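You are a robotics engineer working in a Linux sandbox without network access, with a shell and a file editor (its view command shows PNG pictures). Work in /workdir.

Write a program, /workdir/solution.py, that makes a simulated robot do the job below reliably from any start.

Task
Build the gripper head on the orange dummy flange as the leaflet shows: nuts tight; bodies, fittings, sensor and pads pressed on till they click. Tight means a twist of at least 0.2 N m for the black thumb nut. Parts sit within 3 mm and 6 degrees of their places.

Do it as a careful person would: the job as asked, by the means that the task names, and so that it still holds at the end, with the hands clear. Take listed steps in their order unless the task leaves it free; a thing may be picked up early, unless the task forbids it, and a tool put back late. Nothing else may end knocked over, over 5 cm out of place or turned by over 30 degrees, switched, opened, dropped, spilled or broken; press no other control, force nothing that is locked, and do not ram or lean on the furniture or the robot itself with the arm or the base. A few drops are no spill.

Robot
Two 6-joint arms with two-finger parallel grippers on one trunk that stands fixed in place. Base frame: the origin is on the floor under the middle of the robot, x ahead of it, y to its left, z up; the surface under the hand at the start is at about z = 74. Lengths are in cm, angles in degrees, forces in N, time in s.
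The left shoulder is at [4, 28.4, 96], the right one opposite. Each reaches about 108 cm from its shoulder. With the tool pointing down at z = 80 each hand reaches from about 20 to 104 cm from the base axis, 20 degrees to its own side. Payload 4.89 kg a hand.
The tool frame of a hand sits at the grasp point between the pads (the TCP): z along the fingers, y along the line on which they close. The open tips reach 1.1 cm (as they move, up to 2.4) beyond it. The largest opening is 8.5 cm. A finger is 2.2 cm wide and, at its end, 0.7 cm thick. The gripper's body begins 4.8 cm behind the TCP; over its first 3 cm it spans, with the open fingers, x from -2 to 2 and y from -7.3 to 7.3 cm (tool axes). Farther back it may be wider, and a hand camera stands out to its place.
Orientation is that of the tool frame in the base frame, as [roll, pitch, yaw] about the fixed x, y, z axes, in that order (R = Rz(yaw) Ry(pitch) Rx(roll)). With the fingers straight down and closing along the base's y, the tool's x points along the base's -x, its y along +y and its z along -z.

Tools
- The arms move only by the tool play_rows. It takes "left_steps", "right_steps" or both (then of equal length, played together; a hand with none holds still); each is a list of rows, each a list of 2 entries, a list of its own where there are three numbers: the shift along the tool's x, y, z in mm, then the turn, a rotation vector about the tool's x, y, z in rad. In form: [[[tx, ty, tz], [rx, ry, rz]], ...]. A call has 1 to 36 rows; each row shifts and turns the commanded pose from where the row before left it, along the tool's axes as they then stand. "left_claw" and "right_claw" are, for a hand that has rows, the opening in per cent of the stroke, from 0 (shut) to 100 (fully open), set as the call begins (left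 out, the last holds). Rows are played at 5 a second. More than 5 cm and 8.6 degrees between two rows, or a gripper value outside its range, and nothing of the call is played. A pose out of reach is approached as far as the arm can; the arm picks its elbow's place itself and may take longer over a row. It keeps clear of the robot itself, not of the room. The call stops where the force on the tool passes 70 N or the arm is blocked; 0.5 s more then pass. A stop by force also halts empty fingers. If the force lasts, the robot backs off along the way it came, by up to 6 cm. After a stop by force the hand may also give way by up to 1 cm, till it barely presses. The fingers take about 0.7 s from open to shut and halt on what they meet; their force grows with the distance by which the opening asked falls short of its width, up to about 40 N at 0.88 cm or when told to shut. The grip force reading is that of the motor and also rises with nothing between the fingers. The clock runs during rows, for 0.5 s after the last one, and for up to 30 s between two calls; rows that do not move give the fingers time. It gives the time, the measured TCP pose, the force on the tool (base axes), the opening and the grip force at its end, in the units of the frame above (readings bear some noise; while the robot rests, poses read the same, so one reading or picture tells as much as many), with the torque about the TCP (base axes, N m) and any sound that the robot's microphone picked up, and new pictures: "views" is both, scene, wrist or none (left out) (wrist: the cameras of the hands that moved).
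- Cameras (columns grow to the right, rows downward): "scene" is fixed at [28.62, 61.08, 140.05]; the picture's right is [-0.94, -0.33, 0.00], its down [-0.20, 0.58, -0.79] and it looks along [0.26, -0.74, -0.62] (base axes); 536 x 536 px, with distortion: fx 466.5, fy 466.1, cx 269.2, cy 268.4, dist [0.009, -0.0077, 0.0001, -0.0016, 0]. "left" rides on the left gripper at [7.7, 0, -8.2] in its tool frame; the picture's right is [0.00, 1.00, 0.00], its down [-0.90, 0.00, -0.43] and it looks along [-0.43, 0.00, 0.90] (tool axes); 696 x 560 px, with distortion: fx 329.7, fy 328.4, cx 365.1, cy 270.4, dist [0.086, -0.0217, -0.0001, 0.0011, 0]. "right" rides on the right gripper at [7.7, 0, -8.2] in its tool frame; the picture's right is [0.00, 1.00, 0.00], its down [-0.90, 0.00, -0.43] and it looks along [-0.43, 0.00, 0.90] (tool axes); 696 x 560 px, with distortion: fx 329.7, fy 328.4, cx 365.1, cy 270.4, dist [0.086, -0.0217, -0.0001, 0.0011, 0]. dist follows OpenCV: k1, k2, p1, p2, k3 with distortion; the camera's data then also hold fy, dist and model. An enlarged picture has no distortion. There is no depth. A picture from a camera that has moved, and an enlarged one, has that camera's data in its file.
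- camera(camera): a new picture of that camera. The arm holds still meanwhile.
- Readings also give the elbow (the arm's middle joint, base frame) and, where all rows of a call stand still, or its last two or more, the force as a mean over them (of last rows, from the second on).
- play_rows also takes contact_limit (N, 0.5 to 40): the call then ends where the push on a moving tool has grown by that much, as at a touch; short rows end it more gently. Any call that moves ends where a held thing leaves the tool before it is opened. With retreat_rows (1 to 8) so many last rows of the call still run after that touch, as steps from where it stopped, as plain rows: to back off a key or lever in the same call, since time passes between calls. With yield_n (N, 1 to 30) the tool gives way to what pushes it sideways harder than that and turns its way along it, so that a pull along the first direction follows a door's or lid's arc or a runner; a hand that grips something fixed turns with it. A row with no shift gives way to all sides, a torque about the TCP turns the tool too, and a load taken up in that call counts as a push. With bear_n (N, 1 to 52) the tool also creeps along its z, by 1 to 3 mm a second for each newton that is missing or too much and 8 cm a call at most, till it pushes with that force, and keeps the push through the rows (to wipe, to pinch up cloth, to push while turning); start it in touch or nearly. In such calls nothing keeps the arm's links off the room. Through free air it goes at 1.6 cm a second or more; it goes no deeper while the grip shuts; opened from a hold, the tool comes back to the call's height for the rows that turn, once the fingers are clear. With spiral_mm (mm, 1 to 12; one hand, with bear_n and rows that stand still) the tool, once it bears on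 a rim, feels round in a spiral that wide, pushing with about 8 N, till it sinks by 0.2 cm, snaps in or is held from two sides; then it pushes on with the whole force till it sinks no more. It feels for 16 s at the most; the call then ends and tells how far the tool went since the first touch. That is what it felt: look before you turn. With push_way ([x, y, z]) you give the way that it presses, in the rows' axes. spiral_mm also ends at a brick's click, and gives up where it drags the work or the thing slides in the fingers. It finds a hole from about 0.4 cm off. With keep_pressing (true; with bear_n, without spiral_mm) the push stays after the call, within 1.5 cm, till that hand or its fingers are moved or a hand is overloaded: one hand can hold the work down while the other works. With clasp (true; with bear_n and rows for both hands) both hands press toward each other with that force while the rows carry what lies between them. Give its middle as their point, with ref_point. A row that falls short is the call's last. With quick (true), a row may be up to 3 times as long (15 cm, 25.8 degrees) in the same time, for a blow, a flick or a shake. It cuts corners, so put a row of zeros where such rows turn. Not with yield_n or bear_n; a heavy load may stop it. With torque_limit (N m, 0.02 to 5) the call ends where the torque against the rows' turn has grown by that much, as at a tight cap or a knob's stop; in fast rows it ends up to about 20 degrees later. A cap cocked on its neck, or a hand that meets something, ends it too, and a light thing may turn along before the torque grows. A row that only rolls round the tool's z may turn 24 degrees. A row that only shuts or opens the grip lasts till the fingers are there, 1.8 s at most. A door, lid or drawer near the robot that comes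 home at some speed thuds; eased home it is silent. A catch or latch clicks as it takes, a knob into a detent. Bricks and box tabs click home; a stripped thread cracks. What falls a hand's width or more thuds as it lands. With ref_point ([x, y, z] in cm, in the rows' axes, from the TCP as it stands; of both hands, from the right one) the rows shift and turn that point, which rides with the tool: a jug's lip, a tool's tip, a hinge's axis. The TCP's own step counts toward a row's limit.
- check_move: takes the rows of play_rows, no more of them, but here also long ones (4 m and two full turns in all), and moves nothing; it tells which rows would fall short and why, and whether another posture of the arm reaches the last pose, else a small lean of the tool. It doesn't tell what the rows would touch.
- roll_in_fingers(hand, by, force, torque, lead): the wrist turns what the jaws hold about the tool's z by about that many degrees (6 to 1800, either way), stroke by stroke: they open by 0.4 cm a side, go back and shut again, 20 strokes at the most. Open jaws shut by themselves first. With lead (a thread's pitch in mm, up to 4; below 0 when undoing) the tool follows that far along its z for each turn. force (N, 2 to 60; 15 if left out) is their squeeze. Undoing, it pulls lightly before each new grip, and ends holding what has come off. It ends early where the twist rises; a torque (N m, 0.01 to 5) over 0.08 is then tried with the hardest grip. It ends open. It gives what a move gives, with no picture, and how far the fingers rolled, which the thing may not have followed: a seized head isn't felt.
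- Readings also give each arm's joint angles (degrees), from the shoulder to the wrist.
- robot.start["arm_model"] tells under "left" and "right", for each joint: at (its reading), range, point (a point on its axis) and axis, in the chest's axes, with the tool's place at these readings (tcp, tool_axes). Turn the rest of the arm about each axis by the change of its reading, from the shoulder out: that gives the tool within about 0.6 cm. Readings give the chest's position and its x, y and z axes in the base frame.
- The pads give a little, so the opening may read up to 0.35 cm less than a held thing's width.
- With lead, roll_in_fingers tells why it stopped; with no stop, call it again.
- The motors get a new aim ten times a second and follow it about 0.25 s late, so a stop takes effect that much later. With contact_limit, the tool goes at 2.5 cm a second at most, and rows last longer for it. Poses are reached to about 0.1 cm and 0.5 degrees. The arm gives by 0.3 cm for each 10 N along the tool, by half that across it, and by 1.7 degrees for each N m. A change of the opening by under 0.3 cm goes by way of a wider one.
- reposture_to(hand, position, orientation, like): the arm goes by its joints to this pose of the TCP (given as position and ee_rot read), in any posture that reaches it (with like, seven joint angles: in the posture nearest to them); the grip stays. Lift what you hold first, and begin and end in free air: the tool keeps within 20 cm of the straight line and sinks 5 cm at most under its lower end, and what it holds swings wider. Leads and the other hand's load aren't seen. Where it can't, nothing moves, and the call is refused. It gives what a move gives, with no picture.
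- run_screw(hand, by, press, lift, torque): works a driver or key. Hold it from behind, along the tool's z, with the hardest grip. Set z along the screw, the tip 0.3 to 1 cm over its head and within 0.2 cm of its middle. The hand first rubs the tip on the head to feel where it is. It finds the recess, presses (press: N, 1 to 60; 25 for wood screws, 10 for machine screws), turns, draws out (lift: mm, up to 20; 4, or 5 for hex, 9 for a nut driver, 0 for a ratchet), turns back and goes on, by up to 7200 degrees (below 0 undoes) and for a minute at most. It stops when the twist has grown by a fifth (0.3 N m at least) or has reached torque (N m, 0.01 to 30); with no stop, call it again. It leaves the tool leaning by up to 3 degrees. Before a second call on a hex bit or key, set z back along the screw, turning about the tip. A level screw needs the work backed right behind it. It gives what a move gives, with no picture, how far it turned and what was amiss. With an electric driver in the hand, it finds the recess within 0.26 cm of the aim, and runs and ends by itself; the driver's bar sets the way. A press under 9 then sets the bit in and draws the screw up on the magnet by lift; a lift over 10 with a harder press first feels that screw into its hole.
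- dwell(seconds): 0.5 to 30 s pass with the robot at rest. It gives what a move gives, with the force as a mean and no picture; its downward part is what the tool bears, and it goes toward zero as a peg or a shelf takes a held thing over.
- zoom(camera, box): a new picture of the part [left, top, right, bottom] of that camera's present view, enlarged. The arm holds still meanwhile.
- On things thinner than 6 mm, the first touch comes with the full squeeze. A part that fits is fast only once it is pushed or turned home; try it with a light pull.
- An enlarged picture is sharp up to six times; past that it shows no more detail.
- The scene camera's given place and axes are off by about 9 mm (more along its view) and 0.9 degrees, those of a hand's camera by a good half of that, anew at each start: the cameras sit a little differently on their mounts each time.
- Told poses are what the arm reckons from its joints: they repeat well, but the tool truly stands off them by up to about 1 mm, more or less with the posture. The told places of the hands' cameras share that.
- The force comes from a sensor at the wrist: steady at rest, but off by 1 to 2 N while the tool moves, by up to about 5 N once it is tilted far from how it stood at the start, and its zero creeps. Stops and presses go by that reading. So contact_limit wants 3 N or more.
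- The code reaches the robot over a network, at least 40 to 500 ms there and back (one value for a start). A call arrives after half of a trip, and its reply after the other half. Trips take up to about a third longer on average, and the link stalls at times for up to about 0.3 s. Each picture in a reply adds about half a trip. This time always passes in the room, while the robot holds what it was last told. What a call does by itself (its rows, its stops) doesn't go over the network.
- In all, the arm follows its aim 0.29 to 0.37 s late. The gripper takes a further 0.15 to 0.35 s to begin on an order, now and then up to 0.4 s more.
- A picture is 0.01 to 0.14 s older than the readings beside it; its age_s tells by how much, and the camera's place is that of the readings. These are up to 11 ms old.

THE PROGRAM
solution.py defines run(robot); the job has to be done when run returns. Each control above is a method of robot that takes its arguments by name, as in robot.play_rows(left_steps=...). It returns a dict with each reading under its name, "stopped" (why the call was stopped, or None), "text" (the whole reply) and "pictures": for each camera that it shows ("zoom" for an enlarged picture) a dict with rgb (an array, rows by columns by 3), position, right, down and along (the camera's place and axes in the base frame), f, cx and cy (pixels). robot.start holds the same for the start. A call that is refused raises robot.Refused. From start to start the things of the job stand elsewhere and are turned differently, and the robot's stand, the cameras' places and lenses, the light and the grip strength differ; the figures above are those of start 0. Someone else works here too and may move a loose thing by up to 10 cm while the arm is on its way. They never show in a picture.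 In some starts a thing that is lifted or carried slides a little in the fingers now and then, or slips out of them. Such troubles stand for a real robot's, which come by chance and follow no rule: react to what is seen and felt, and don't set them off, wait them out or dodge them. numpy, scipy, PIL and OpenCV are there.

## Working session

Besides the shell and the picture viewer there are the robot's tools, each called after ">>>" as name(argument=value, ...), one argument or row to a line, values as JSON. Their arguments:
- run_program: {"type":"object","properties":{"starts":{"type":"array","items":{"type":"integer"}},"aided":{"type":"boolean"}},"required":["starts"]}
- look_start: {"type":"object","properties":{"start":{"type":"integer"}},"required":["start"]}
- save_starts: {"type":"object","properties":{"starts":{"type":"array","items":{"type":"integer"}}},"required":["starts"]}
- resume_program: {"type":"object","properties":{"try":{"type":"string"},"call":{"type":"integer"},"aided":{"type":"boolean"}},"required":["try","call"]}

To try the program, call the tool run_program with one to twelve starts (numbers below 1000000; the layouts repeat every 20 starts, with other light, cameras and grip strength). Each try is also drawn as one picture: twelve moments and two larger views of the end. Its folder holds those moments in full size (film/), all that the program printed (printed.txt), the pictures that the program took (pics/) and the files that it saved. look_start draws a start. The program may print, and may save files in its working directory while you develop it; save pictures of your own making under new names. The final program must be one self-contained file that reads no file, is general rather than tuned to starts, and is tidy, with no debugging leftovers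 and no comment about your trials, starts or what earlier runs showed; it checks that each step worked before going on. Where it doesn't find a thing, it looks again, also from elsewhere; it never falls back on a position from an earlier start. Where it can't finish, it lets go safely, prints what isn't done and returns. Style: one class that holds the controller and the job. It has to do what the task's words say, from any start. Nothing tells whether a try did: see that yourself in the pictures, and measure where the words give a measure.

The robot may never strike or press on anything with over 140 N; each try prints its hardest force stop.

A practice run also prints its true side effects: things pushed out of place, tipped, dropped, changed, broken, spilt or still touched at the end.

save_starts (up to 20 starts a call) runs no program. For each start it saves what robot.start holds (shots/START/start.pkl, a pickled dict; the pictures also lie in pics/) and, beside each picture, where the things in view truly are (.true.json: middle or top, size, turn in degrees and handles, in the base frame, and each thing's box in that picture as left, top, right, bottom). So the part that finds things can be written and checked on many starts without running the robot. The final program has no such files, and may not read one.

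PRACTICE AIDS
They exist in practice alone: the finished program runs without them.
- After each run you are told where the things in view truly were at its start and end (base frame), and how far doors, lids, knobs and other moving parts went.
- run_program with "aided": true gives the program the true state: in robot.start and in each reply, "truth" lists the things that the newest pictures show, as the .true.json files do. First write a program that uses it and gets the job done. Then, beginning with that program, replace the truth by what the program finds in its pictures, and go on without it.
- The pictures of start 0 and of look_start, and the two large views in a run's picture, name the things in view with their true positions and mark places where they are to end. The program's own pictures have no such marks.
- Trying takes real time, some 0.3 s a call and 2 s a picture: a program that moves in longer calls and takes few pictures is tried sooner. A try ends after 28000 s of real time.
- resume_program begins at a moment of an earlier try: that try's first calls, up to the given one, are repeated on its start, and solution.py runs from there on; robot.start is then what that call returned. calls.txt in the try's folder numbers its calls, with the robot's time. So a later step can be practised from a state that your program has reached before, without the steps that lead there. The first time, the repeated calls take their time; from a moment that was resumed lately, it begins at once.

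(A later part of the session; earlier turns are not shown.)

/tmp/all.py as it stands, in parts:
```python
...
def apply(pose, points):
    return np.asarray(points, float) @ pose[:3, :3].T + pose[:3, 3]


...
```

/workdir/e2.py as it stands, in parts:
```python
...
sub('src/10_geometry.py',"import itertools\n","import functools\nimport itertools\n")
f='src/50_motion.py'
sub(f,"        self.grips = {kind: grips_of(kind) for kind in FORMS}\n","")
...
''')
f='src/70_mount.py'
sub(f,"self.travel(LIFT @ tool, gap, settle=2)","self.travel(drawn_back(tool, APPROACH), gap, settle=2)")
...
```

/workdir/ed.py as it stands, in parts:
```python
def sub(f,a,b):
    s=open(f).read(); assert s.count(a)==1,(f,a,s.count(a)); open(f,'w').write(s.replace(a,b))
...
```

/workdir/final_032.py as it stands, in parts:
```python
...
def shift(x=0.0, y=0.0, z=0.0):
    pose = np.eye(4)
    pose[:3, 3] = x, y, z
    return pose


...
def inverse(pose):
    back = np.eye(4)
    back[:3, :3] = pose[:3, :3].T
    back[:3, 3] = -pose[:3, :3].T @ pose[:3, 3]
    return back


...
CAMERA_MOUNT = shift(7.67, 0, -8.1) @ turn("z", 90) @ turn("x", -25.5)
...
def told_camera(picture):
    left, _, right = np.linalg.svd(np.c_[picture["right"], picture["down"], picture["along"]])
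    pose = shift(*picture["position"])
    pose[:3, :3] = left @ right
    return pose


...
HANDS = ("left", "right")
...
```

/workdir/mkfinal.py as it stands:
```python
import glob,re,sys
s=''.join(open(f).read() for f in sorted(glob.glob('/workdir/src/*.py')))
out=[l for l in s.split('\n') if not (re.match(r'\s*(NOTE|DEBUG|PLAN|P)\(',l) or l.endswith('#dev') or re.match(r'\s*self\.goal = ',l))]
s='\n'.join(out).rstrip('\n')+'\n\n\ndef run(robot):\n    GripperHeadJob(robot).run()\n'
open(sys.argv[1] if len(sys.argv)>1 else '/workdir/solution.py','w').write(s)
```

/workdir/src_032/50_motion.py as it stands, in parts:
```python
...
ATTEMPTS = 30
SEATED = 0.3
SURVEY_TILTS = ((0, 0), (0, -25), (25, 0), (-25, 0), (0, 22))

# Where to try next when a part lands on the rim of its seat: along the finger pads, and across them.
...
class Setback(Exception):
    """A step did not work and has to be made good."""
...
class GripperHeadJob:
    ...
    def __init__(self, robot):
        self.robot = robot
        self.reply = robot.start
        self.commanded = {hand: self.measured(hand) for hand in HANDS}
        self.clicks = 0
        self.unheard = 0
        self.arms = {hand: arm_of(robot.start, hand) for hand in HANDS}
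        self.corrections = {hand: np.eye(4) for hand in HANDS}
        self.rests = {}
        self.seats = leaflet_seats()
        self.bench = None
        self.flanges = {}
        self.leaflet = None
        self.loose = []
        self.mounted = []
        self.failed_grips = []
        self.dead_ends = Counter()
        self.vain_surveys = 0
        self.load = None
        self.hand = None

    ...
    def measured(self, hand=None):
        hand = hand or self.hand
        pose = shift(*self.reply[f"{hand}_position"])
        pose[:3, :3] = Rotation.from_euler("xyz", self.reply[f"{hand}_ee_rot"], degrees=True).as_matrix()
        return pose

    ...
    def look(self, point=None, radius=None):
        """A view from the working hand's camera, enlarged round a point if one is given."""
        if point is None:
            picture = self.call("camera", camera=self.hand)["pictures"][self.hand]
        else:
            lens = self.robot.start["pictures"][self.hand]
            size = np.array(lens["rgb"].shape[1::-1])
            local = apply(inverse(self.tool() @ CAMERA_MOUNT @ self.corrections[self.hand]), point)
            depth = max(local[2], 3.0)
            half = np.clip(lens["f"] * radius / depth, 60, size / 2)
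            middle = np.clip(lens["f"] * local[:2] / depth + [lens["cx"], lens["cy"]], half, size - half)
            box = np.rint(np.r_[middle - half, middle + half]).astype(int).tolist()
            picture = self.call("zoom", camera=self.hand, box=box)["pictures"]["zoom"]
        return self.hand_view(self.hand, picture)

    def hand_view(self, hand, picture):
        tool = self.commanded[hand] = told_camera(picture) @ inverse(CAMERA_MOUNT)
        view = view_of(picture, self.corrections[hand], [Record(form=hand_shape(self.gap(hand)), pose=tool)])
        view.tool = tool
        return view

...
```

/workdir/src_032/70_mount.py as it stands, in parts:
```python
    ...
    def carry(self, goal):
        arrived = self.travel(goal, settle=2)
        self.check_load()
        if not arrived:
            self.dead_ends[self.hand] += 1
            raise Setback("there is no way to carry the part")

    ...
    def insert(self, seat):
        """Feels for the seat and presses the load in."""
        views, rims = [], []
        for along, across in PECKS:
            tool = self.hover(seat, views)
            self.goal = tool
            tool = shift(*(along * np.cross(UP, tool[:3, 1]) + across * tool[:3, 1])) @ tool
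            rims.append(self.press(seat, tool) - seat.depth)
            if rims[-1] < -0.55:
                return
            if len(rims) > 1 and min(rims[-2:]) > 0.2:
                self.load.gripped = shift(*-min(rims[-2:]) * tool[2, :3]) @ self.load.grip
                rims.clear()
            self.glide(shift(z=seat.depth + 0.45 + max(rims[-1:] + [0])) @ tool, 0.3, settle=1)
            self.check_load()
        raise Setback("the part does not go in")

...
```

```bash
cd /workdir && cat > t_mount.py <<'EOF'
import pickle,glob,sys
import numpy as np
from final_032 import *
A=[]
for d in sorted(glob.glob('shots/*/start.pkl'),key=lambda s:int(s.split('/')[1])):
    s=pickle.load(open(d,'rb'))
    for h in HANDS:
        p=shift(*s[h+'_position']); p[:3,:3]=Rotation.from_euler('xyz',s[h+'_ee_rot'],degrees=True).as_matrix()
        m=inverse(p@CAMERA_MOUNT)@told_camera(s['pictures'][h])
        A.append(m[:3,3])
        if np.abs(m[:3,3]).max()>0.14: print(d.split('/')[1],h,np.round(m[:3,3],2))
A=np.array(A); print(len(A),np.median(A,0),1.48*np.median(abs(A-np.median(A,0)),0))
EOF
python t_mount.py; ls runs | tail -3; d=$(ls -d runs/*033*256*); cat $d/calls.txt | tail -40 | cut -c1-200; cat t_256b.py; cat t_strip.py; cat src/45_grips.py
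```

```text
16 left [ 0.03 -0.18 -0.02]
254 left [ 0.06 -0.05  0.92]
1008 left [0.   0.04 0.22]
1047 left [0.02 0.01 0.42]
1047 right [-0.07 -0.49  0.03]
164 [ 0.02       -0.01358799  0.00212993] [0.03697852 0.04644635 0.02993579]
033_start259
033_start263
033_start269
371 878.4 s play_rows
372 878.4 s zoom
373 890.0 s play_rows
374 890.1 s zoom
375 891.2 s play_rows
376 895.1 s play_rows
377 896.8 s play_rows
378 900.7 s play_rows
379 907.8 s play_rows
380 908.0 s zoom
381 911.4 s play_rows
382 911.4 s zoom
383 917.1 s play_rows
384 918.4 s play_rows
385 921.4 s play_rows
386 921.4 s zoom
387 945.0 s play_rows
388 947.4 s play_rows
389 947.5 s zoom
390 950.1 s play_rows
391 950.1 s zoom
392 954.4 s play_rows
393 959.0 s play_rows
394 959.0 s zoom
395 979.3 s play_rows
396 981.5 s play_rows
397 981.6 s zoom
398 983.6 s play_rows
399 983.7 s zoom
400 986.0 s play_rows
401 986.1 s zoom
402 1007.0 s play_rows
403 1009.6 s play_rows
404 1009.7 s zoom
405 1012.0 s play_rows
406 1012.1 s zoom
407 1014.8 s play_rows
408 1014.9 s zoom
409 1037.3 s play_rows
410 1038.4 s play_rows
from t_213b import *
def j256():
    job=surv_job('033_256',9); job.loose=[p for p in job.loose if p.kind!='jaw']; job.mounted+=job.seats[9:12]; job.hand='right'
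    j=Record(kind='jaw',form=FORMS['jaw'],pose=pickle.load(open('/tmp/j256.pk','rb'))); job.loose.append(j); return job,j
def why(job,hand,T,gap,th):
    b=carried(T[None],hand_balls(gap)); p=postures(job.arms[hand],T[None]); o=[]
    for t in th:
        c=np.array([clearance(b[:,[i]],[t])[0] for i in range(b.shape[1])]); 
        if c.min()<.6: o.append((getattr(t,'kind',[n for n in ('FLANGE','RACKS','LEAFLET','MACHINE') if globals()[n] is t.form]),round(float(c.min()),2),fm(hand_balls(gap)[c.argmin()],1).tolist()))
    return bool(p.reached[0]),round(float(p.bend[0])),round(float(p.spin[0])),round(float(job.arm_room(hand,T[None])[0]),1),o
if __name__=='__main__':
    job,j=j256(); th=job.things(j)
    for name,G in (('flat',grips_of('jaw')),('askew',askew_grips('jaw'))):
      for hand in HANDS:
        T=(alike('jaw',j.pose)[:,None]@G.approaches).reshape(-1,4,4); W=np.tile(G.spans,2); ok=(T[:,2,2]<-.4)&postures(job.arms[hand],T).reached; T,W=T[ok],W[ok]
        r=np.zeros(len(T))
        for w in set(W): r[W==w]=job.room(hand,T[W==w],w+.5,th)
        print(name,hand,len(T))
        for k in np.argsort(-r)[:3]: print('  ',round(r[k],2),W[k],fm(tool_numbers(job.arms[hand],T[k]),1),why(job,hand,T[k],W[k]+.5,th),fm([job.room(hand,drawn_back(T[k],l)[None],W[k]+.5,th)[0] for l in (.6,1.7,3.2,5,7.5)]))
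import sys
A=sys.argv[:]; sys.argv=A[:2]
from t_mc4 import *
cases=sum([pickle.load(open(f'/tmp/strip{k}.pk','rb')) for k in (1,2)],[])+[('019_136',12,0,pickle.load(open('/tmp/j256.pk','rb')))]
for n in (eval(A[2]) if len(A)>2 else range(int(A[1]),len(cases),2)):
    a,k,j,pose=cases[n]; job,part=setup(a,k,j); part.pose=pose; t=time.time()
    print(n,part.kind,job.bench[:2,3].round(),fm(middle_of(part)-job.bench[:3,3],1)[:2],fm(pose[:3,2],1),solve(job,part),round(time.time()-t),flush=True)


# ------------------------------------------------------------------------------------ grips and seats

ROUND = ("nut", "fitting", "sensor")
SLENDER = ("fitting", "sensor", "jaw")
CLICKING = ("body", "fitting", "sensor", "pad")
FLAT = ("plate", "beam")
PUSH = 4.0
MAKESHIFT = 70  # a grip that costs this much will do to lay a part aside, but not to put it on

# For each kind: its widths across y and x where it is held, the heights at which it may be held (best first),
# and how far the finger tips go past that place.
HOLDS = {
    "plate": ((4.8,), (0.4,), 0.25),
    "beam": ((3.62,), (0.7,), 0.45),
    "nut": ((2.56,), (0.96,), 0.6),
    "body": ((5.38, 3.97), (1.7, 2.4), 1.1),
    "fitting": ((1.58,), (2.95,), 1.15),
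    "sensor": ((1.3,), (4.2, 5.2, 3.2, 2.1), 1.6),
    "jaw": ((0.8, 1.6), (3.4, 4.0), 1.3),
    "pad": ((1.5, 2.3), (1.1, 1.8), 0.75),
}


def holds_of(kind):
    """The places at which a kind of part can be held, as frames in it, with their widths and what speaks against each.

    A part that lies badly may also be held end to end, by a collar or, if it is flat, off its middle or by an edge."""
    form, (widths, heights, _) = FORMS[kind], HOLDS[kind]
    holds = [(shift(z=height) @ turn("z", 90 * quarter), width, 8 * rank + 3 * (kind == "jaw") * quarter)
             for quarter, width in enumerate(widths) for rank, height in enumerate(heights)]
    if kind == "jaw":
        holds += [(shift(z=1.64) @ turn("z", yaw), width, MAKESHIFT) for yaw, width in ((0, 1.29), (90, 2.19))]
    if kind not in FLAT:
        return holds + [(shift(*form.middle) @ turn("x", 90), 2 * form.middle[2], 25)]
    for side in BOTH:
        holds += [(shift(side * share * form.radius, 0, heights[0]), widths[0], MAKESHIFT + 60 * share)
                  for share in (0.25, 0.45)]
        holds.append((shift(0, side * (widths[0] / 2 - 1), heights[0]) @ turn("x", 90), 2 * heights[0], MAKESHIFT))
    return holds


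def grip_table(rows):
    """Grips as columns: the tool's pose in the part's frame and the width when it holds the part, the same two
    as it comes in, and the cost."""
    return Record(**dict(zip(("tools", "widths", "approaches", "spans", "costs"), map(np.array, zip(*rows)))))


@functools.lru_cache(maxsize=None)
def grips_of(kind):
    """The ways to hold a kind of part with the finger pads flat on it."""
    depth, rows = HOLDS[kind][2], []
    for frame, width, cost in holds_of(kind):
        fingers = hand_balls(width + 0.16)
        for tilt, short, aside in itertools.product(range(-180, 180, 15), (0, 0.3, 0.6, 0.9, 1.15, 1.4),
                                                    (0, -0.55, 0.55, -0.85, 0.85)):
            if depth - short > 0.1:
                tool = frame @ TOOL_DOWN @ turn("y", tilt) @ shift(aside, 0, depth - short - tip_reach(width))
                balls = carried(tool[None], fingers)[0]
                if (outside(FORMS[kind], balls[:, :3]) > balls[:, 3]).all():
                    rows.append((tool, width, tool, width, cost + 12 * short + 26 * aside ** 2))
    return grip_table(rows)


@functools.lru_cache(maxsize=None)
def askew_grips(kind):
    """Makeshift grips for which the hand comes in askew, so that the fingers have to span more than the width."""
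    rows = []
    for (frame, width, cost), tilt, roll, yaw, deeper in itertools.product(
            holds_of(kind), range(-180, 180, 15), range(-30, 31, 10), (0, -20, 20), (-0.6, -0.3, 0, 0.5, 1)):
        square = frame @ TOOL_DOWN @ turn("y", tilt) @ shift(z=HOLDS[kind][2])
        tips = square @ turn("x", roll) @ turn("z", yaw) @ shift(z=deeper)
        x, y, z = apply(inverse(tips), FORMS[kind].cloud).T
        met, held, far = (y[(np.abs(x) < half) & (z < depth)] for half, depth in ((1.2, 0.05), (1.2, -0.35), (4, -4.5)))
        if (roll or yaw) and len(held) and not len(far) and max(np.ptp(met) - 0.3, 0.85 * width) < np.ptp(held) < 7:
            span = np.ceil(4 * np.ptp(met)) / 4
            rows.append((square @ shift(z=deeper - tip_reach(width)), width,
                         tips @ shift(0, (met.min() + met.max()) / 2, -tip_reach(span)), span,
                         MAKESHIFT + cost % MAKESHIFT + abs(roll) + abs(yaw) + 30 * (1 - deeper)))
    return grip_table(rows)


def some_of(table, chosen):
    return Record(**{name: values[chosen] for name, values in vars(table).items()})


def joined(tables):
    return Record(**{name: np.concatenate([getattr(table, name) for table in tables]) for name in vars(tables[0])})


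def grips_under(kind, cost):
    return some_of(grips_of(kind), grips_of(kind).costs < cost)


def alike(kind, pose):
    """The poses in which a part fills the same room as in this one."""
    if kind in ROUND and is_lying(pose):
        pose = pose @ turn("z", np.degrees(np.arctan2(pose[2, 1], pose[2, 0])))
    step = 15 if kind in ROUND and not is_lying(pose) else 180
    return np.array([pose @ turn("z", yaw) for yaw in range(0, 360, step)])


def leaflet_seats():
    """The parts' places in the bench frame, in the leaflet's order, with what each sits on and how deep."""
    def seat(kind, host, depth, x, y, z):
        return Record(kind=kind, form=FORMS[kind], host=host, depth=depth, place=shift(x, y, z) @ turn("z", 90))

    flange = Record(kind="flange", form=FLANGE, place=np.eye(4))
    plate = seat("plate", flange, STUD_TOP - DISC_TOP, 0, 0, DISC_TOP)
    beam = seat("beam", flange, STUD_TOP - PLATE_TOP, 0, 0, PLATE_TOP)
    beam.form = PLAIN_BEAM
    nuts = [seat("nut", flange, STUD_TOP - BEAM_TOP, 0, side * STUD, BEAM_TOP) for side in BOTH]
    bodies = [seat("body", beam, 0.91, 0, side * POST, BEAM_TOP) for side in BOTH]
    fittings = [seat("fitting", beam, 1.0, 0, side * PORT, BEAM_TOP - 1) for side in BOTH]
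    sensor = seat("sensor", beam, 1.0, 0, 0, BEAM_TOP - 1)
    jaws = [seat("jaw", body, 1.41, *(body.place[:3, 3] + [side * SLOT, 0, 1.57]))
            for body in bodies for side in (1, -1)]
    pads = [seat("pad", jaw, 1.8, *(jaw.place[:3, 3] + 2.8 * UP)) for jaw in jaws]
    return [plate, beam, *nuts, *bodies, *fittings, sensor, *jaws, *pads]


def cheapest(plans):
    return min((plan for plan in plans if plan and np.isfinite(plan.cost)), key=lambda plan: plan.cost, default=None)


def nearest_alike(kind, pose, near):
    """Of the poses in which a part fills the same room, the one that is turned least from another."""
    yaw = heading(inverse(pose) @ near)
    return pose @ turn("z", yaw if kind in ROUND else 180 * round(yaw / 180))


def pushes(part):
    """Ways to push a part along with the finger tips: where they meet it, their direction, and where it ends.

    A low part can also be dragged by its top."""
    points = apply(part.pose, part.form.cloud) - middle_of(part)
    gyration = np.mean(points[:, :2] ** 2) * 1.5
    for yaw, aside in itertools.product(range(0, 360, 30), (0, -0.7, 0.7) if part.form.radius > 3 else (0,)):
        way, across = turn("z", yaw)[:3, :2].T
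        met = points[np.abs(points @ across - aside * (points @ across).max()) < 0.5]
        point = middle_of(part) + way * (met @ way).min() + across * aside * (points @ across).max()
        moved = Record(kind=part.kind, form=part.form, pose=part.pose)
        for _ in range(20):
            middle = middle_of(moved)
            swing = np.cross(UP, apply(moved.pose @ inverse(part.pose), point) - middle)
            step = np.linalg.solve(np.eye(3) + np.outer(swing, swing) / gyration, way * PUSH / 20)
            moved.pose = twist([*(middle + step), 0, 0, swing @ step / gyration]) @ shift(*-middle) @ moved.pose
        yield Record(point=point, way=way, moved=moved, on_top=False)
        if not aside and np.ptp(points[:, 2]) < part.form.radius:
            moved = Record(kind=part.kind, form=part.form, pose=shift(*(PUSH - 1) * way) @ part.pose)
            yield Record(point=middle_of(part), way=way, moved=moved, on_top=True)
```

```bash
cd /workdir && cat ed.py && python - <<'EOF'
from ed import *
sub('src/50_motion.py', '''        self.corrections = {hand: np.eye(4) for hand in HANDS}
''', '''        self.mount_offsets = {hand: [] for hand in HANDS}
        self.corrections = {hand: np.eye(4) for hand in HANDS}
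''')
sub('src/50_motion.py', '''inverse(self.tool() @ CAMERA_MOUNT @ self.corrections[self.hand])''', '''inverse(self.tool() @ self.camera_mount(self.hand) @ self.corrections[self.hand])''')
sub('src/50_motion.py', '''    def hand_view(self, hand, picture):
        tool = self.commanded[hand] = told_camera(picture) @ inverse(CAMERA_MOUNT)
''', '''    def camera_mount(self, hand):
        """The told pose of a hand's camera in its tool frame, as the pictures so far and their readings give it."""
        offset = np.median(self.mount_offsets[hand], axis=0)
        return CAMERA_MOUNT @ shift(*offset * (np.abs(offset) > READING_NOISE))

    def hand_view(self, hand, picture):
        """The view that a hand's picture gives.  The camera's place in it also tells exactly where the tool is."""
        self.mount_offsets[hand].append(apply(inverse(self.measured(hand) @ CAMERA_MOUNT), picture["position"]))
        tool = self.commanded[hand] = told_camera(picture) @ inverse(self.camera_mount(hand))
''')
sub('src/50_motion.py', '''SEATED = 0.3
''', '''SEATED = 0.3
READING_NOISE = 0.05
''')
sub('src/70_mount.py', '''        raise Setback("the part does not go in")''', '''        self.dead_ends[self.hand] += 1
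        raise Setback("the part does not go in")''')
EOF
cat mk.sh dev.py | head -60; cat t_mc4.py; sed -n 90,140p src/20_models.py; grep -n "def told_camera" -A22 src/30_vision.py; grep -n "def calibrate" -A32 src/*.py
```

```text
def sub(f,a,b):
    s=open(f).read(); assert s.count(a)==1,(f,a,s.count(a)); open(f,'w').write(s.replace(a,b))
def between(f,a,b,new):
    """replace from a up to (not including) b"""
    s=open(f).read(); i=s.index(a); j=s.index(b,i+1) if b else len(s); open(f,'w').write(s[:i]+new+s[j:])
cat src/*.py x_log.py x_exp.py > solution.py; python -m pyflakes solution.py 2>/dev/null; python -c "import ast;ast.parse(open('solution.py').read())"
import pickle,glob,os,sys,json,time
SRC=''.join(open(f).read() for f in sorted(glob.glob('/workdir/'+os.environ.get('SRC','src')+'/*.py'))); open('/tmp/all.py','w').write(SRC); exec(compile(SRC,'/tmp/all.py','exec'))
from mont import mont
np.set_printoptions(precision=3,suppress=True,linewidth=200)
def L(n): return pickle.load(open('/workdir/runs/'+n+'.pkl','rb'))
def draw(view,things,scale=1,crop=None,col=(255,0,255),base=None):
    im=np.clip(view.rgb[...,::-1],0,255).astype(np.uint8).copy() if base is None else base
    if scale!=1 and base is None: im=cv2.resize(im,None,fx=scale,fy=scale,interpolation=2)
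    for t in things:
        try: o=outline(view,t.form,t.pose,[x for x in things if x is not t])
        except Exception as e: continue
        for p in o.pixels: cv2.circle(im,tuple(np.rint(((p+.5)*scale-.5)*16).astype(int).tolist()),12,col,-1,cv2.LINE_AA,4)
    return im
def load_log(d):
    log=pickle.load(open(f'{d}/log.pk','rb'))
    for e in log: e['pic']['rgb']=cv2.imdecode(e['pic']['rgb'],1)
    return log
def mkview(e,corr=np.eye(4)):
    tool=told_camera(e['pic'])@inverse(CAMERA_MOUNT)
    v=view_of(e['pic'],corr,[Record(form=hand_shape(e['gap']),pose=tool)]); v.tool=tool; v.hand=e['hand']; v.tag=e['tag']; return v
KN={'brown adapter plate':'plate','gripper beam':'beam','steel jaw':'jaw','black thumb nut':'nut','black gripper body':'body','blue air fitting':'fitting','orange finger pad':'pad'}
def truth(s): return [(KN.get(t['name'],t['name']),np.array(t['centre']),t['yaw'],t['tilt']) for t in json.load(open(f'/workdir/shots/{s%20}/pics/000_scene.true.json'))['things']]
def DEBUG(*a): pass
def survey(d):
    cal=pickle.load(open('/workdir/cal.pk','rb'))[d]; log=load_log(d)
    V=[mkview(e,cal[e['hand']][1]) for e in log if e['tag']=='survey']
    bs=[cal[h][0] for h in HANDS]
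    bench=shift(*np.mean([b[:2,3] for b in bs],0),MAT_LEVEL)@turn('z',np.mean([heading(b) for b in bs]))
    return V,bench,[Record(form=f,pose=pickle.load(open('/workdir/leaf.pk','rb'))[d] if f is LEAFLET else bench) for f in (FLANGE,RACKS,LEAFLET,MACHINE)]
def show(v,form,pose,others=(),size=260,label=''):
    line=outline(v,form,pose,others); c=project(v,apply(pose,form.middle)); sc=pixels_per_cm(v,apply(pose,form.middle)); r=min(form.radius,5)*sc*1.15; k=size/2/r
    M=np.array([[k,0,size/2-k*c[0]],[0,k,size/2-k*c[1]]]); im=cv2.warpAffine(np.clip(v.rgb[...,::-1],0,255).astype(np.uint8),M,(size,size),flags=2)
    if len(line.index)>7:
        slack=1+.025*sc; m,cl=nearest_edges(v,line,1.5*slack); f=np.sqrt(cl)*np.exp(-(m/slack)**4)
        for p,q in zip(line.pixels@M[:,:2].T+M[:,2],f): cv2.circle(im,tuple(np.rint(p*16).astype(int).tolist()),14,(0,int(255*q),int(255*(1-q))),-1,cv2.LINE_AA,4)
    cv2.putText(im,label,(3,14),0,.5,(0,255,255),1); return im
def offline_job(d):
    s=int(d.split('start')[1]); st=pickle.load(open(f'/workdir/shots/{s%20}/start.pkl','rb'))
    job=GripperHeadJob(Record(start=st)); cal=pickle.load(open('/workdir/cal.pk','rb'))[d]
    m=np.mean([cal[h][0] for h in HANDS],0); job.bench=shift(*m[:2,3],MAT_LEVEL)@turn('z',heading(m)); job.flanges={h:cal[h][0] for h in HANDS}
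    job.leaflet=Record(form=LEAFLET,pose=pickle.load(open('/workdir/leaf.pk','rb'))[d]); job.choose_rests()
    job.loose=[Record(kind=k,form=FORMS[k],pose=p) for k,p in pickle.load(open(d+'/parts.pk','rb'))]
    return job
def slope(T): return 180-lean(T)

_x=open('/workdir/x_log.py').read(); exec(_x[_x.index('NAMED ='):_x.index('def save_state')])
def NOTE(*a): pass
def PLAN(*a): pass
def rdir(a): return glob.glob('/workdir/runs/'+a.replace('_','_start'))[0]
def state_job(a,n):
    d=rdir(a); s=int(d.split('start')[1]); job=GripperHeadJob(Record(start=pickle.load(open(f'/workdir/shots/{s%20}/start.pkl','rb'))))
    job.__dict__.update(Loader(open(f'{d}/state{n}.pk','rb')).load())
    job.seats[1].form=PLAIN_BEAM; return job
def run_views(a,numbers):
    d=rdir(a); log=pickle.load(open(d+'/log.pk','rb')); N=pickle.load(open(d+'/notes.pk','rb')); out=[]
    for k in numbers:
        e=log[k]; v=mkview(dict(e,pic=dict(e['pic'],rgb=cv2.imdecode(e['pic']['rgb'],1))),N['corr'][e['hand']]); v.truth=e.get('truth'); v.number=k; out.append(v)
    return out
def P(*a): print(*a)
from dev import *
rng=np.random.default_rng(int(sys.argv[1])); t0=time.time(); runs=open('/tmp/lay.txt').read().split(); bad=[]; total=0; stats=Counter()
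def setup(a,k,j):
    n=min(int(re.search(r'state(\d+)',f)[1]) for f in glob.glob(rdir(a)+'/state*.pk')); job=state_job(a,n); job.rests={h:tool_pose([50,40*s,124]) for h,s in zip(HANDS,(1,-1))}; job.commanded=dict(job.rests)
    job.mounted=job.seats[:k+1][:-1]; kind=job.seats[k].kind; later={s.kind for s in job.seats[k+1:]}-{kind}
    ps=[p for p in job.loose if p.kind==kind]; part=ps[j%len(ps)]; job.loose=[p for p in job.loose if p.kind in later]+[part]; job.gets_hemmed_in=lambda p:False
    return job,part
def solve(job,part):
    seat=job.open_seats()[0]; out=[]
    for i in range(7):
        pl=job.choose(seat)
        if pl and pl.goal is seat: return out+[f'ok{pl.cost:.0f}']
        if pl:
            out.append(('det' if pl.part is part else 'clear')+f'{pl.cost:.0f}'+'a'*int(pl.span!=pl.width)); job.forget(pl.part); job.loose.append(pl.goal)
            if pl.part is part: part=pl.goal
            continue
        pls=[]
        for p in pushes(part):
            q=job.plan_push(part,p)
            if q: q.push=p; pls.append(q)
        pl=cheapest(pls)
        if not pl: return out+['NONE']
        out.append(f'{"drag" if pl.on_top else "push"}{slope(pl.start):.0f}'); part.pose=pl.push.moved.pose; job.failed_grips.append(pl.start)
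    return out
if __name__=='__main__' and len(sys.argv)>2:
  while time.time()-t0<float(sys.argv[2]):
    a=runs[rng.integers(20)]; k=rng.choice([3,3,5,7,7,8,12,12,12,12,12,16,16,16]); j=rng.integers(4); job,part=setup(a,k,j); m=middle_of(part)
    for _ in range(30):
        rests=RESTS[part.kind][:3 if part.kind=='nut' else 9]; p=np.r_[m[:2]+rng.normal(0,3,2),0]; p[2]=ground_level(job.bench,p)
        part.pose=resting(part.form,turn('z',rng.uniform(0,360))@rests[rng.integers(1,len(rests))][0],p)
        if clearance(points_of(part),job.things(part))>0 and -outside(TABLE_TOP, apply(inverse(job.bench), [p]) * [1, 1, 0] - 4 * UP)[0]>.5: break
    else: continue
    pose=part.pose; out=solve(job,part); total+=1; stats[re.sub(r'\d','',' '.join(out))]+=1
    if not out[-1].startswith('ok'): bad.append((a,k,j,pose)); print(a,part.kind,job.bench[:2,3].round(),fm(p-job.bench[:3,3],0)[:2],fm(pose[:3,2],1),out,flush=True)
  print(total,len(bad),dict(stats)); pickle.dump(bad,open(f'/tmp/bad{sys.argv[1]}.pk','wb'))
    "fitting": [("x", 0, 60), ("x", 180, 60), ("x", 89, 360), ("y", 92, 360)],
    "sensor": [("x", 0, 60), ("x", 91.5, 360), ("y", 93, 360)],
    "jaw": [("x", 0, 180), ("x", 95.7, 360), ("y", 96.8, 360)],
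    "pad": [("x", 0, 180), ("x", 180, 180), ("x", 90, 360), ("y", 90, 360)],
}.items()}
LEANS = [(turn("x", degrees), 360) for degrees in (25, 55, 125)]


# ------------------------------------------------------------------------------------ the hand and arm

STROKE = 8.5
TOOL_DOWN = turn("y", 180)
CAMERA_MOUNT = shift(7.67, 0, -8.1) @ turn("z", 90) @ turn("x", -25.5)
STAND = shape([region(-30, 17, -56, 56, 0, 80)], step=60)


def tip_reach(gap):
    """How far the finger tips stand beyond the TCP at an opening; the fingers swing on links."""
    return float(np.sqrt(5.75 ** 2 - (gap / 2 - 0.57) ** 2) - 3.3)


def hand_shape(gap):
    """The hand as its own camera sees it, a little larger than it is."""
    tip, pieces = tip_reach(gap), [block(5, 15, -12, -5.8)]
    for side in BOTH:
        inner = gap / 2 - 0.06
        pieces += [solid(rectangle(2.5, 2.0, tip - 4, 0, side * (inner + 1.0)),
                         rectangle(2.5, 1.1, tip + 0.15, 0, side * (inner + 0.55)), None),
                   block(4.2, 4.2, -9, tip - 3.7, y=side * (inner + 1.8))]
    return shape(pieces, step=5)


def hand_balls(gap):
    """The hand as balls (x, y, z, radius) in the tool frame; the pads are points on their faces."""
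    tip, half = tip_reach(gap), gap / 2
    finger = [(x, half + y, tip - z, 0) for x in np.linspace(-1.1, 1.1, 5) for y in (0, 0.75)
              for z in (0, 0.5, 1.1, 1.8, 2.7, 3.6)]
    finger += [(x, half + y, tip - z, 0.6) for x in (-0.4, 0.4) for y, z in ((0.65, 2.2), (0.8, 3.2))]
    finger += [(x, half + y, tip - z, 0.75) for x in (-1.25, 0, 1.25) for y, z in ((0.8, 4.5), (1.7, 4.7), (2.5, 5.1))]
    finger += [(x, half / 2 + 1, tip / 2 - 6.1, 1) for x in (-1, 1)]
    finger += [(0, half / 2 + 4.2, tip - 7.3, 1.4), (0, 5.8, 1.8 * tip - 10.7, 1.4), (0, 2.5, -8.6, 2.5)]
    box = [(-4.3, y, z, 1.45) for y in (-0.9, 0.9) for z in (-9, -10.8)]
    body = [(0, 0, -10.3, 4.1), (0, 0, -13.5, 4.4), (0, 0, -17, 4.4), (0, 0, -21, 4.4), (0, 0, -26.2, 4.4),
            (8.3, 0, -9.4, 2.4), (5.5, 0, -11, 1.6)]
    return np.vstack([finger, np.array(finger) * [1, -1, 1, 1], box, body])


def arm_of(start, hand):
    """The lengths of an arm, from the robot's model of it."""
    model = start["arm_model"][hand]
    points = np.array(model["point"]) @ np.array(start["chest axes"]) + start["chest position"]
5:def told_camera(picture):
6-    left, _, right = np.linalg.svd(np.c_[picture["right"], picture["down"], picture["along"]])
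7-    pose = shift(*picture["position"])
8-    pose[:3, :3] = left @ right
9-    return pose
10-
11-
12-def view_of(picture, correction, screens=()):
13-    """A picture as a pinhole view.  The screens are the things in front of it that ride with the camera."""
14-    focal = np.array([picture["f"], picture.get("fy", picture["f"])], float)
15-    centre = np.array([picture["cx"], picture["cy"]], float)
16-    rgb = np.ascontiguousarray(picture["rgb"])
17-    valid = np.full(rgb.shape[:2], 255, np.uint8)
18-    if picture.get("dist") is not None:
19-        lens = np.array([[focal[0], 0, centre[0]], [0, focal[1], centre[1]], [0, 0, 1]])
20-        rgb, valid = (cv2.undistort(image, lens, np.asarray(picture["dist"], float)) for image in (rgb, valid))
21-    valid = cv2.erode(valid, np.ones((9, 9), np.uint8), borderValue=0) == 255
22-    smooth = cv2.GaussianBlur(rgb.astype(np.float32), (0, 0), 0.9)
23-    told = told_camera(picture)
24-    field = edge_field(smooth) * valid[..., None]
25-    return Record(rgb=smooth, field=field, sharp=np.linalg.norm(cv2.GaussianBlur(field, (0, 0), 1), axis=2) > 0.4,
26-                  valid=valid, focal=focal, centre=centre, told=told, pose=told @ correction, screens=list(screens))
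27-
src/30_vision.py:184:def calibrate(views, bench, correction):
src/30_vision.py-185-    """Finds both the bench and how a camera truly sits on its hand, from views of the flange."""
src/30_vision.py-186-    prior = np.r_[stiffness([3, 3, 0.15, 0.3, 0.3, 5]), stiffness([0.6, 0.6, 0.6, 0.8, 0.8, 0.8])]
src/30_vision.py-187-    start, offset = moved_to(bench, [*bench[:2, 3], MAT_LEVEL]), np.r_[np.zeros(6), untwist(correction)]
src/30_vision.py-188-    for reach in (4, 2, 0.6, 0.6, 0.5, 0.4, 0.3, 0.3, 0.2, 0.15, 0.1, 0.1, 0.1):
src/30_vision.py-189-        matrix, pull = np.diag(prior), -prior * offset
src/30_vision.py-190-        for view in views:
src/30_vision.py-191-            view.pose = view.told @ correction
src/30_vision.py-192-            equations = edge_equations(view, FLANGE, bench, reach, ())
src/30_vision.py-193-            if equations:
src/30_vision.py-194-                lever = np.c_[leverage(equations, bench), -leverage(equations, view.pose)]
src/30_vision.py-195-                matrix += lever.T @ (lever * equations.weights[:, None])
src/30_vision.py-196-                pull += lever.T @ (equations.weights * equations.misses)
src/30_vision.py-197-        offset += np.linalg.solve(matrix, pull)
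src/30_vision.py-198-        bench, correction = start @ twist(offset[:6]), twist(offset[6:])
src/30_vision.py-199-    for view in views:
src/30_vision.py-200-        view.pose = view.told @ correction
src/30_vision.py-201-    return bench, correction
src/30_vision.py-202-
src/30_vision.py-203-
src/30_vision.py-204-def tint(rgb, colour):
src/30_vision.py-205-    """How well pixels agree with a colour name, from 0 to 1, whatever the light."""
src/30_vision.py-206-    red, green, blue = np.moveaxis(np.log(rgb + 12), -1, 0)
src/30_vision.py-207-    signs = {"orange": np.minimum((red - green - 0.14) / 0.1, (red - blue - 0.32) / 0.15),
src/30_vision.py-208-             "blue": (blue - red - 0.5) / 0.2,
src/30_vision.py-209-             "yellow": np.minimum((green - blue - 0.25) / 0.15, (green - red + 0.25) / 0.1)}
src/30_vision.py-210-    neutral = 1 - np.max(list(signs.values()), axis=0)
src/30_vision.py-211-    signs["brown"] = np.minimum((red - green - 0.09) / 0.07, (red - blue - 0.12) / 0.08)
src/30_vision.py-212-    return np.clip(signs.get(colour, neutral), 0, 1)
src/30_vision.py-213-
src/30_vision.py-214-
src/30_vision.py-215-def silhouette(view, things, margin):
src/30_vision.py-216-    """The pixels that the things cover, widened by so many pixels."""
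--
src/50_motion.py:287:    def calibrate_camera(self, hand, away):
src/50_motion.py-288-        """Looks at the flange from several sides to learn how the hand's camera sits."""
src/50_motion.py-289-        views = []
src/50_motion.py-290-        for yaw, tilt in ((-75, (0, 0)), (0, (0, -28)), (0, (0, 8)), (75, (0, 0))):
src/50_motion.py-291-            view = self.look_at(apply(self.bench, [0, 0, 3]), away, 15, [hand], yaw=yaw, tilt=tilt)
src/50_motion.py-292-            views += [view] if view else []
src/50_motion.py-293-        flange, correction = calibrate(views, self.bench, self.corrections[hand])
src/50_motion.py-294-        if len(views) < 3 or agreement(views, FLANGE, flange).edges < 0.7:
src/50_motion.py-295-            return False
src/50_motion.py-296-        self.flanges[hand], self.corrections[hand] = flange, correction
src/50_motion.py-297-        poses = list(self.flanges.values())
src/50_motion.py-298-        self.bench = shift(*np.mean(poses, axis=0)[:2, 3], MAT_LEVEL) @ turn("z", heading(np.mean(poses, axis=0)))
src/50_motion.py-299-        for seat in self.open_seats():
src/50_motion.py-300-            seat.pose, seat.seen_by = flange @ seat.place, hand
src/50_motion.py-301-        return True
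src/50_motion.py-302-
src/50_motion.py-303-    def views_of(self, places):
src/50_motion.py-304-        """Views of places on the bench: from above, and from another side after each survey that missed a part."""
src/50_motion.py-305-        hands, tilt = list(self.flanges), SURVEY_TILTS[self.vain_surveys % len(SURVEY_TILTS)]
src/50_motion.py-306-        views = [self.look_at(apply(self.bench, [x, y, 1]), 33, 17.5, hands, tilt=tilt) for x, y in places]
src/50_motion.py-307-        return [view for view in views if view]
src/50_motion.py-308-
src/50_motion.py-309-    def views_round(self, point, away, radius, tilts=((22, 0), (0, -30), (-22, 0))):
src/50_motion.py-310-        """Views of a point from several sides."""
src/50_motion.py-311-        views = [self.look_at(point, away, radius, list(self.flanges), tilt=tilt) for tilt in tilts]
src/50_motion.py-312-        return [view for view in views if view]
src/50_motion.py-313-
src/50_motion.py-314-    def open_seats(self):
src/50_motion.py-315-        return [seat for seat in self.seats if not is_among(seat, self.mounted)]
src/50_motion.py-316-
src/50_motion.py-317-    def missing(self):
src/50_motion.py-318-        """The kinds of the parts that are needed and whose places are not known."""
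src/50_motion.py-319-        needed, known = (Counter(part.kind for part in parts) for parts in (self.open_seats(), self.loose))
```

```bash
cd /workdir && python mkfinal.py && awk 'length>120' solution.py; python unused.py solution.py; diff solution.py final_032.py; export OMP_NUM_THREADS=1; (timeout 900 python t_strip.py 0 > /tmp/s0.txt 2>&1 &); (timeout 900 python t_strip.py 1 > /tmp/s1.txt 2>&1 &) ; timeout 200 python t_256b.py
```

```text
unused method __init__
unused def run
fields never read []
undefined []
1203d1202
< READING_NOISE = 0.05
1233d1231
<         self.mount_offsets = {hand: [] for hand in HANDS}
1317c1315
<             local = apply(inverse(self.tool() @ self.camera_mount(self.hand) @ self.corrections[self.hand]), point)
---
>             local = apply(inverse(self.tool() @ CAMERA_MOUNT @ self.corrections[self.hand]), point)
1325,1329d1322
<     def camera_mount(self, hand):
<         """The told pose of a hand's camera in its tool frame, as the pictures so far and their readings give it."""
<         offset = np.median(self.mount_offsets[hand], axis=0)
<         return CAMERA_MOUNT @ shift(*offset * (np.abs(offset) > READING_NOISE))
< 
1331,1333c1324
<         """The view that a hand's picture gives.  The camera's place in it also tells exactly where the tool is."""
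<         self.mount_offsets[hand].append(apply(inverse(self.measured(hand) @ CAMERA_MOUNT), picture["position"]))
<         tool = self.commanded[hand] = told_camera(picture) @ inverse(self.camera_mount(hand))
---
>         tool = self.commanded[hand] = told_camera(picture) @ inverse(CAMERA_MOUNT)
1892d1882
<         self.dead_ends[self.hand] += 1
flat left 6
   -2.44 0.8 [ 91.3 -22.   79.3 -46.7 -43.7 -41.1] (True, 17, -11, 0.1, [(['FLANGE'], -2.04, [0.0, 0.0, -10.3, 4.1]), ('plate', -0.34, [8.3, 0.0, -9.4, 2.4]), ('beam', -1.31, [0.0, -2.4, -2.3, 0.8]), ('nut', -2.21, [0.0, 0.0, -10.3, 4.1]), ('nut', 0.13, [0.0, 0.0, -13.5, 4.4]), ('body', -1.36, [-1.2, -3.2, -2.7, 0.8]), ('fitting', -1.22, [1.0, -1.3, -4.9, 1.0]), ('sensor', -2.44, [0.0, 0.0, -10.3, 4.1]), ('jaw', 0.21, [-1.2, -3.2, -2.7, 0.8]), ('jaw', -0.09, [0.0, -4.5, -4.9, 1.4])]) [-2.74 -2.45 -1.87 -1.55 -1.18]
   -2.69 0.8 [ 91.1 -21.8  78.9 -46.7 -43.7 -41.1] (True, 19, -11, -0.4, [(['FLANGE'], -2.32, [0.0, 0.0, -10.3, 4.1]), ('plate', 0.13, [8.3, 0.0, -9.4, 2.4]), ('beam', -1.68, [1.0, -1.3, -4.9, 1.0]), ('nut', -2.69, [0.0, 0.0, -10.3, 4.1]), ('nut', 0.09, [0.0, 0.0, -13.5, 4.4]), ('body', -1.08, [0.0, -4.5, -4.9, 1.4]), ('fitting', -1.26, [1.0, -1.3, -4.9, 1.0]), ('sensor', -2.32, [0.0, 0.0, -13.5, 4.4]), ('jaw', 0.11, [0.0, -4.5, -4.9, 1.4])]) [-2.39 -2.79 -2.02 -1.73 -1.02]
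   -2.81 0.8 [ 91.3 -22.   78.7 -46.7 -43.7 -41.1] (True, 16, -11, -0.5, [(['FLANGE'], -2.45, [0.0, 0.0, -10.3, 4.1]), ('plate', 0.08, [0.0, 0.0, -10.3, 4.1]), ('beam', -1.58, [1.0, -1.3, -4.9, 1.0]), ('nut', -2.81, [0.0, 0.0, -10.3, 4.1]), ('nut', 0.13, [0.0, 0.0, -13.5, 4.4]), ('body', -1.28, [0.0, -4.5, -4.9, 1.4]), ('fitting', -1.43, [0.0, -2.5, -8.6, 2.5]), ('sensor', -2.46, [0.0, 0.0, -13.5, 4.4]), ('jaw', 0.14, [0.0, -4.5, -4.9, 1.4])]) [-2.51 -2.69 -2.16 -1.89 -1.18]
flat right 1124
   0.05 1.6 [ 93.3 -22.8  79.6  43.3   0.   -0. ] (True, 31, 40, 5.4, [('beam', 0.44, [1.2, 3.6, -2.7, 0.8]), ('body', 0.05, [1.2, 2.8, -2.3, 0.8]), ('jaw', 0.06, [0.0, 2.5, -8.6, 2.5])]) [0.05 0.05 0.24 0.34 1.28]
   0.05 1.6 [ 93.3 -22.8  79.6  43.3   0.   -0. ] (True, 31, 40, 5.4, [('beam', 0.44, [1.2, 3.6, -2.7, 0.8]), ('body', 0.05, [1.2, 2.8, -2.3, 0.8]), ('jaw', 0.06, [0.0, 2.5, -8.6, 2.5])]) [0.05 0.05 0.24 0.34 1.28]
   0.05 1.6 [  93.3  -22.8   79.9 -136.7    0.    -0. ] (True, 31, -140, 5.4, [('body', 0.05, [-1.2, -2.8, -2.3, 0.8]), ('fitting', 0.46, [-1.2, -3.6, -2.7, 0.8]), ('jaw', 0.06, [0.0, -2.5, -8.6, 2.5])]) [0.05 0.05 0.49 0.51 1.06]
askew left 0
askew right 4679
   0.44 2.25 [ 92.9 -23.6  79.3  23.3   7.3   6.9] (True, 18, 22, 5.4, [('body', 0.44, [1.2, 3.1, -2.3, 0.8])]) [ 0.18 -8.   -8.   -8.   -8.  ]
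   0.43 2.25 [ 92.9 -23.6  79.6  23.3   7.3   6.9] (True, 18, 22, 5.4, [('body', 0.43, [1.2, 3.1, -2.3, 0.8]), ('jaw', 0.48, [0.0, 4.9, -4.9, 1.4])]) [ 0.33 -8.   -8.   -8.   -8.  ]
   0.41 2.25 [ 92.9 -23.6  79.   23.3   7.3   6.9] (True, 19, 22, 5.4, [('body', 0.41, [1.2, 3.1, -2.3, 0.8])]) [ 0.42 -8.   -8.   -8.   -8.  ]
```

>>> run_program(
  starts=[1047,254],
)

```text
start 1047: the program ran to its end; ended at 951 s after 417 calls; force stops 0; side effects: none; picture: runs/038_start1047/film.png
truly, at the start (base frame, cm): brown adapter plate middle [49.5, 15.7, 74.6], turned 54.0 degrees; gripper beam middle [58.7, -17.0, 75.3], turned 98.0 degrees; steel jaw middle [80.6, -42.8, 76.5], turned -135.0 degrees; steel jaw middle [58.9, -39.6, 76.5], turned 33.0 degrees; steel jaw middle [79.8, -11.0, 76.5], turned -49.0 degrees; steel jaw middle [54.5, -43.1, 76.5], turned -55.0 degrees; black thumb nut middle [65.9, -6.0, 74.9], turned 156.0 degrees; black gripper body middle [55.9, 5.7, 75.7], turned 36.0 degrees; blue air fitting middle [68.8, -34.4, 76.1], turned -31.0 degrees; orange finger pad middle [51.0, -12.3, 75.3], turned -163.0 degrees; orange finger pad middle [54.6, -35.1, 75.3], turned 47.0 degrees; black thumb nut middle [70.6, 1.2, 74.9], turned -48.0 degrees; black gripper body middle [71.7, 7.6, 75.7], turned -116.0 degrees; blue air fitting middle [59.8, -53.4, 76.1], turned -101.0 degrees; orange finger pad middle [54.4, -54.1, 75.3], turned 48.0 degrees; orange finger pad middle [72.1, -56.0, 75.3], turned -4.0 degrees
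truly, at the end (base frame, cm): brown adapter plate middle [72.0, -16.9, 79.2], turned -90.0 degrees; gripper beam middle [72.0, -17.0, 80.7], turned 90.0 degrees; steel jaw middle [73.5, -29.2, 84.9], turned -90.0 degrees; steel jaw middle [70.3, -29.2, 84.9], turned 90.0 degrees; steel jaw middle [70.4, -4.8, 84.9], turned -89.0 degrees; steel jaw middle [73.6, -4.8, 84.9], turned 90.0 degrees; black thumb nut middle [72.0, -19.8, 81.7], turned 134.0 degrees; black gripper body middle [72.0, -4.8, 82.5], turned 90.0 degrees; blue air fitting middle [72.0, -24.4, 81.9], turned -52.0 degrees; orange finger pad middle [70.3, -29.2, 86.5], turned 90.0 degrees; orange finger pad middle [73.5, -29.2, 86.5], turned 90.0 degrees; black thumb nut middle [72.0, -14.2, 81.7], turned -146.0 degrees; black gripper body middle [71.9, -29.2, 82.5], turned -90.0 degrees; blue air fitting middle [72.0, -9.6, 81.9], turned -16.0 degrees; orange finger pad middle [73.6, -4.8, 86.5], turned 91.0 degrees; orange finger pad middle [70.4, -4.8, 86.5], turned 91.0 degrees

start 254: the program ran to its end; ended at 1030 s after 428 calls; force stops 0; side effects: none; picture: runs/038_start254/film.png
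truly, at the start (base frame, cm): brown adapter plate middle [31.7, 18.1, 74.6], turned -177.0 degrees; gripper beam middle [32.9, -3.9, 75.3], turned -96.0 degrees; steel jaw middle [29.0, -33.0, 76.5], turned 156.0 degrees; steel jaw middle [32.5, -25.4, 76.5], turned -80.0 degrees; steel jaw middle [42.3, -22.9, 76.5], turned -111.0 degrees; steel jaw middle [31.4, -39.2, 76.5], turned -144.0 degrees; black thumb nut middle [26.1, 3.0, 74.9], turned -173.0 degrees; black gripper body middle [45.1, 23.6, 75.7], turned 62.0 degrees; blue air fitting middle [26.7, -28.5, 76.1], turned -93.0 degrees; orange finger pad middle [33.7, -30.8, 75.3], turned 146.0 degrees; orange finger pad middle [53.1, -20.0, 75.3], turned 92.0 degrees; black thumb nut middle [25.0, 12.3, 74.9], turned 110.0 degrees; black gripper body middle [43.7, 8.8, 75.7], turned -142.0 degrees; blue air fitting middle [27.1, -38.5, 76.1], turned 32.0 degrees; orange finger pad middle [54.0, -30.7, 75.3], turned -69.0 degrees; orange finger pad middle [43.4, -46.3, 75.3], turned 90.0 degrees
truly, at the end (base frame, cm): brown adapter plate middle [47.0, -11.9, 79.2], turned 90.0 degrees; gripper beam middle [47.1, -11.9, 80.7], turned -90.0 degrees; steel jaw middle [48.6, -24.2, 84.9], turned 90.0 degrees; steel jaw middle [45.4, -24.1, 84.9], turned -90.0 degrees; steel jaw middle [45.5, 0.2, 84.9], turned -90.0 degrees; steel jaw middle [48.7, 0.3, 84.9], turned -90.0 degrees; black thumb nut middle [47.0, -9.2, 81.7], turned 149.0 degrees; black gripper body middle [47.1, 0.3, 82.5], turned 90.0 degrees; blue air fitting middle [47.0, -19.3, 81.9], turned -88.0 degrees; orange finger pad middle [48.6, -24.2, 86.5], turned 90.0 degrees; orange finger pad middle [45.5, 0.2, 86.5], turned 89.0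 degrees; black thumb nut middle [47.0, -14.8, 81.7], turned 44.0 degrees; black gripper body middle [47.0, -24.1, 82.5], turned 90.0 degrees; blue air fitting middle [47.1, -4.5, 81.9], turned 30.0 degrees; orange finger pad middle [48.7, 0.3, 86.5], turned -90.0 degrees; orange finger pad middle [45.4, -24.1, 86.5], turned 91.0 degrees
```

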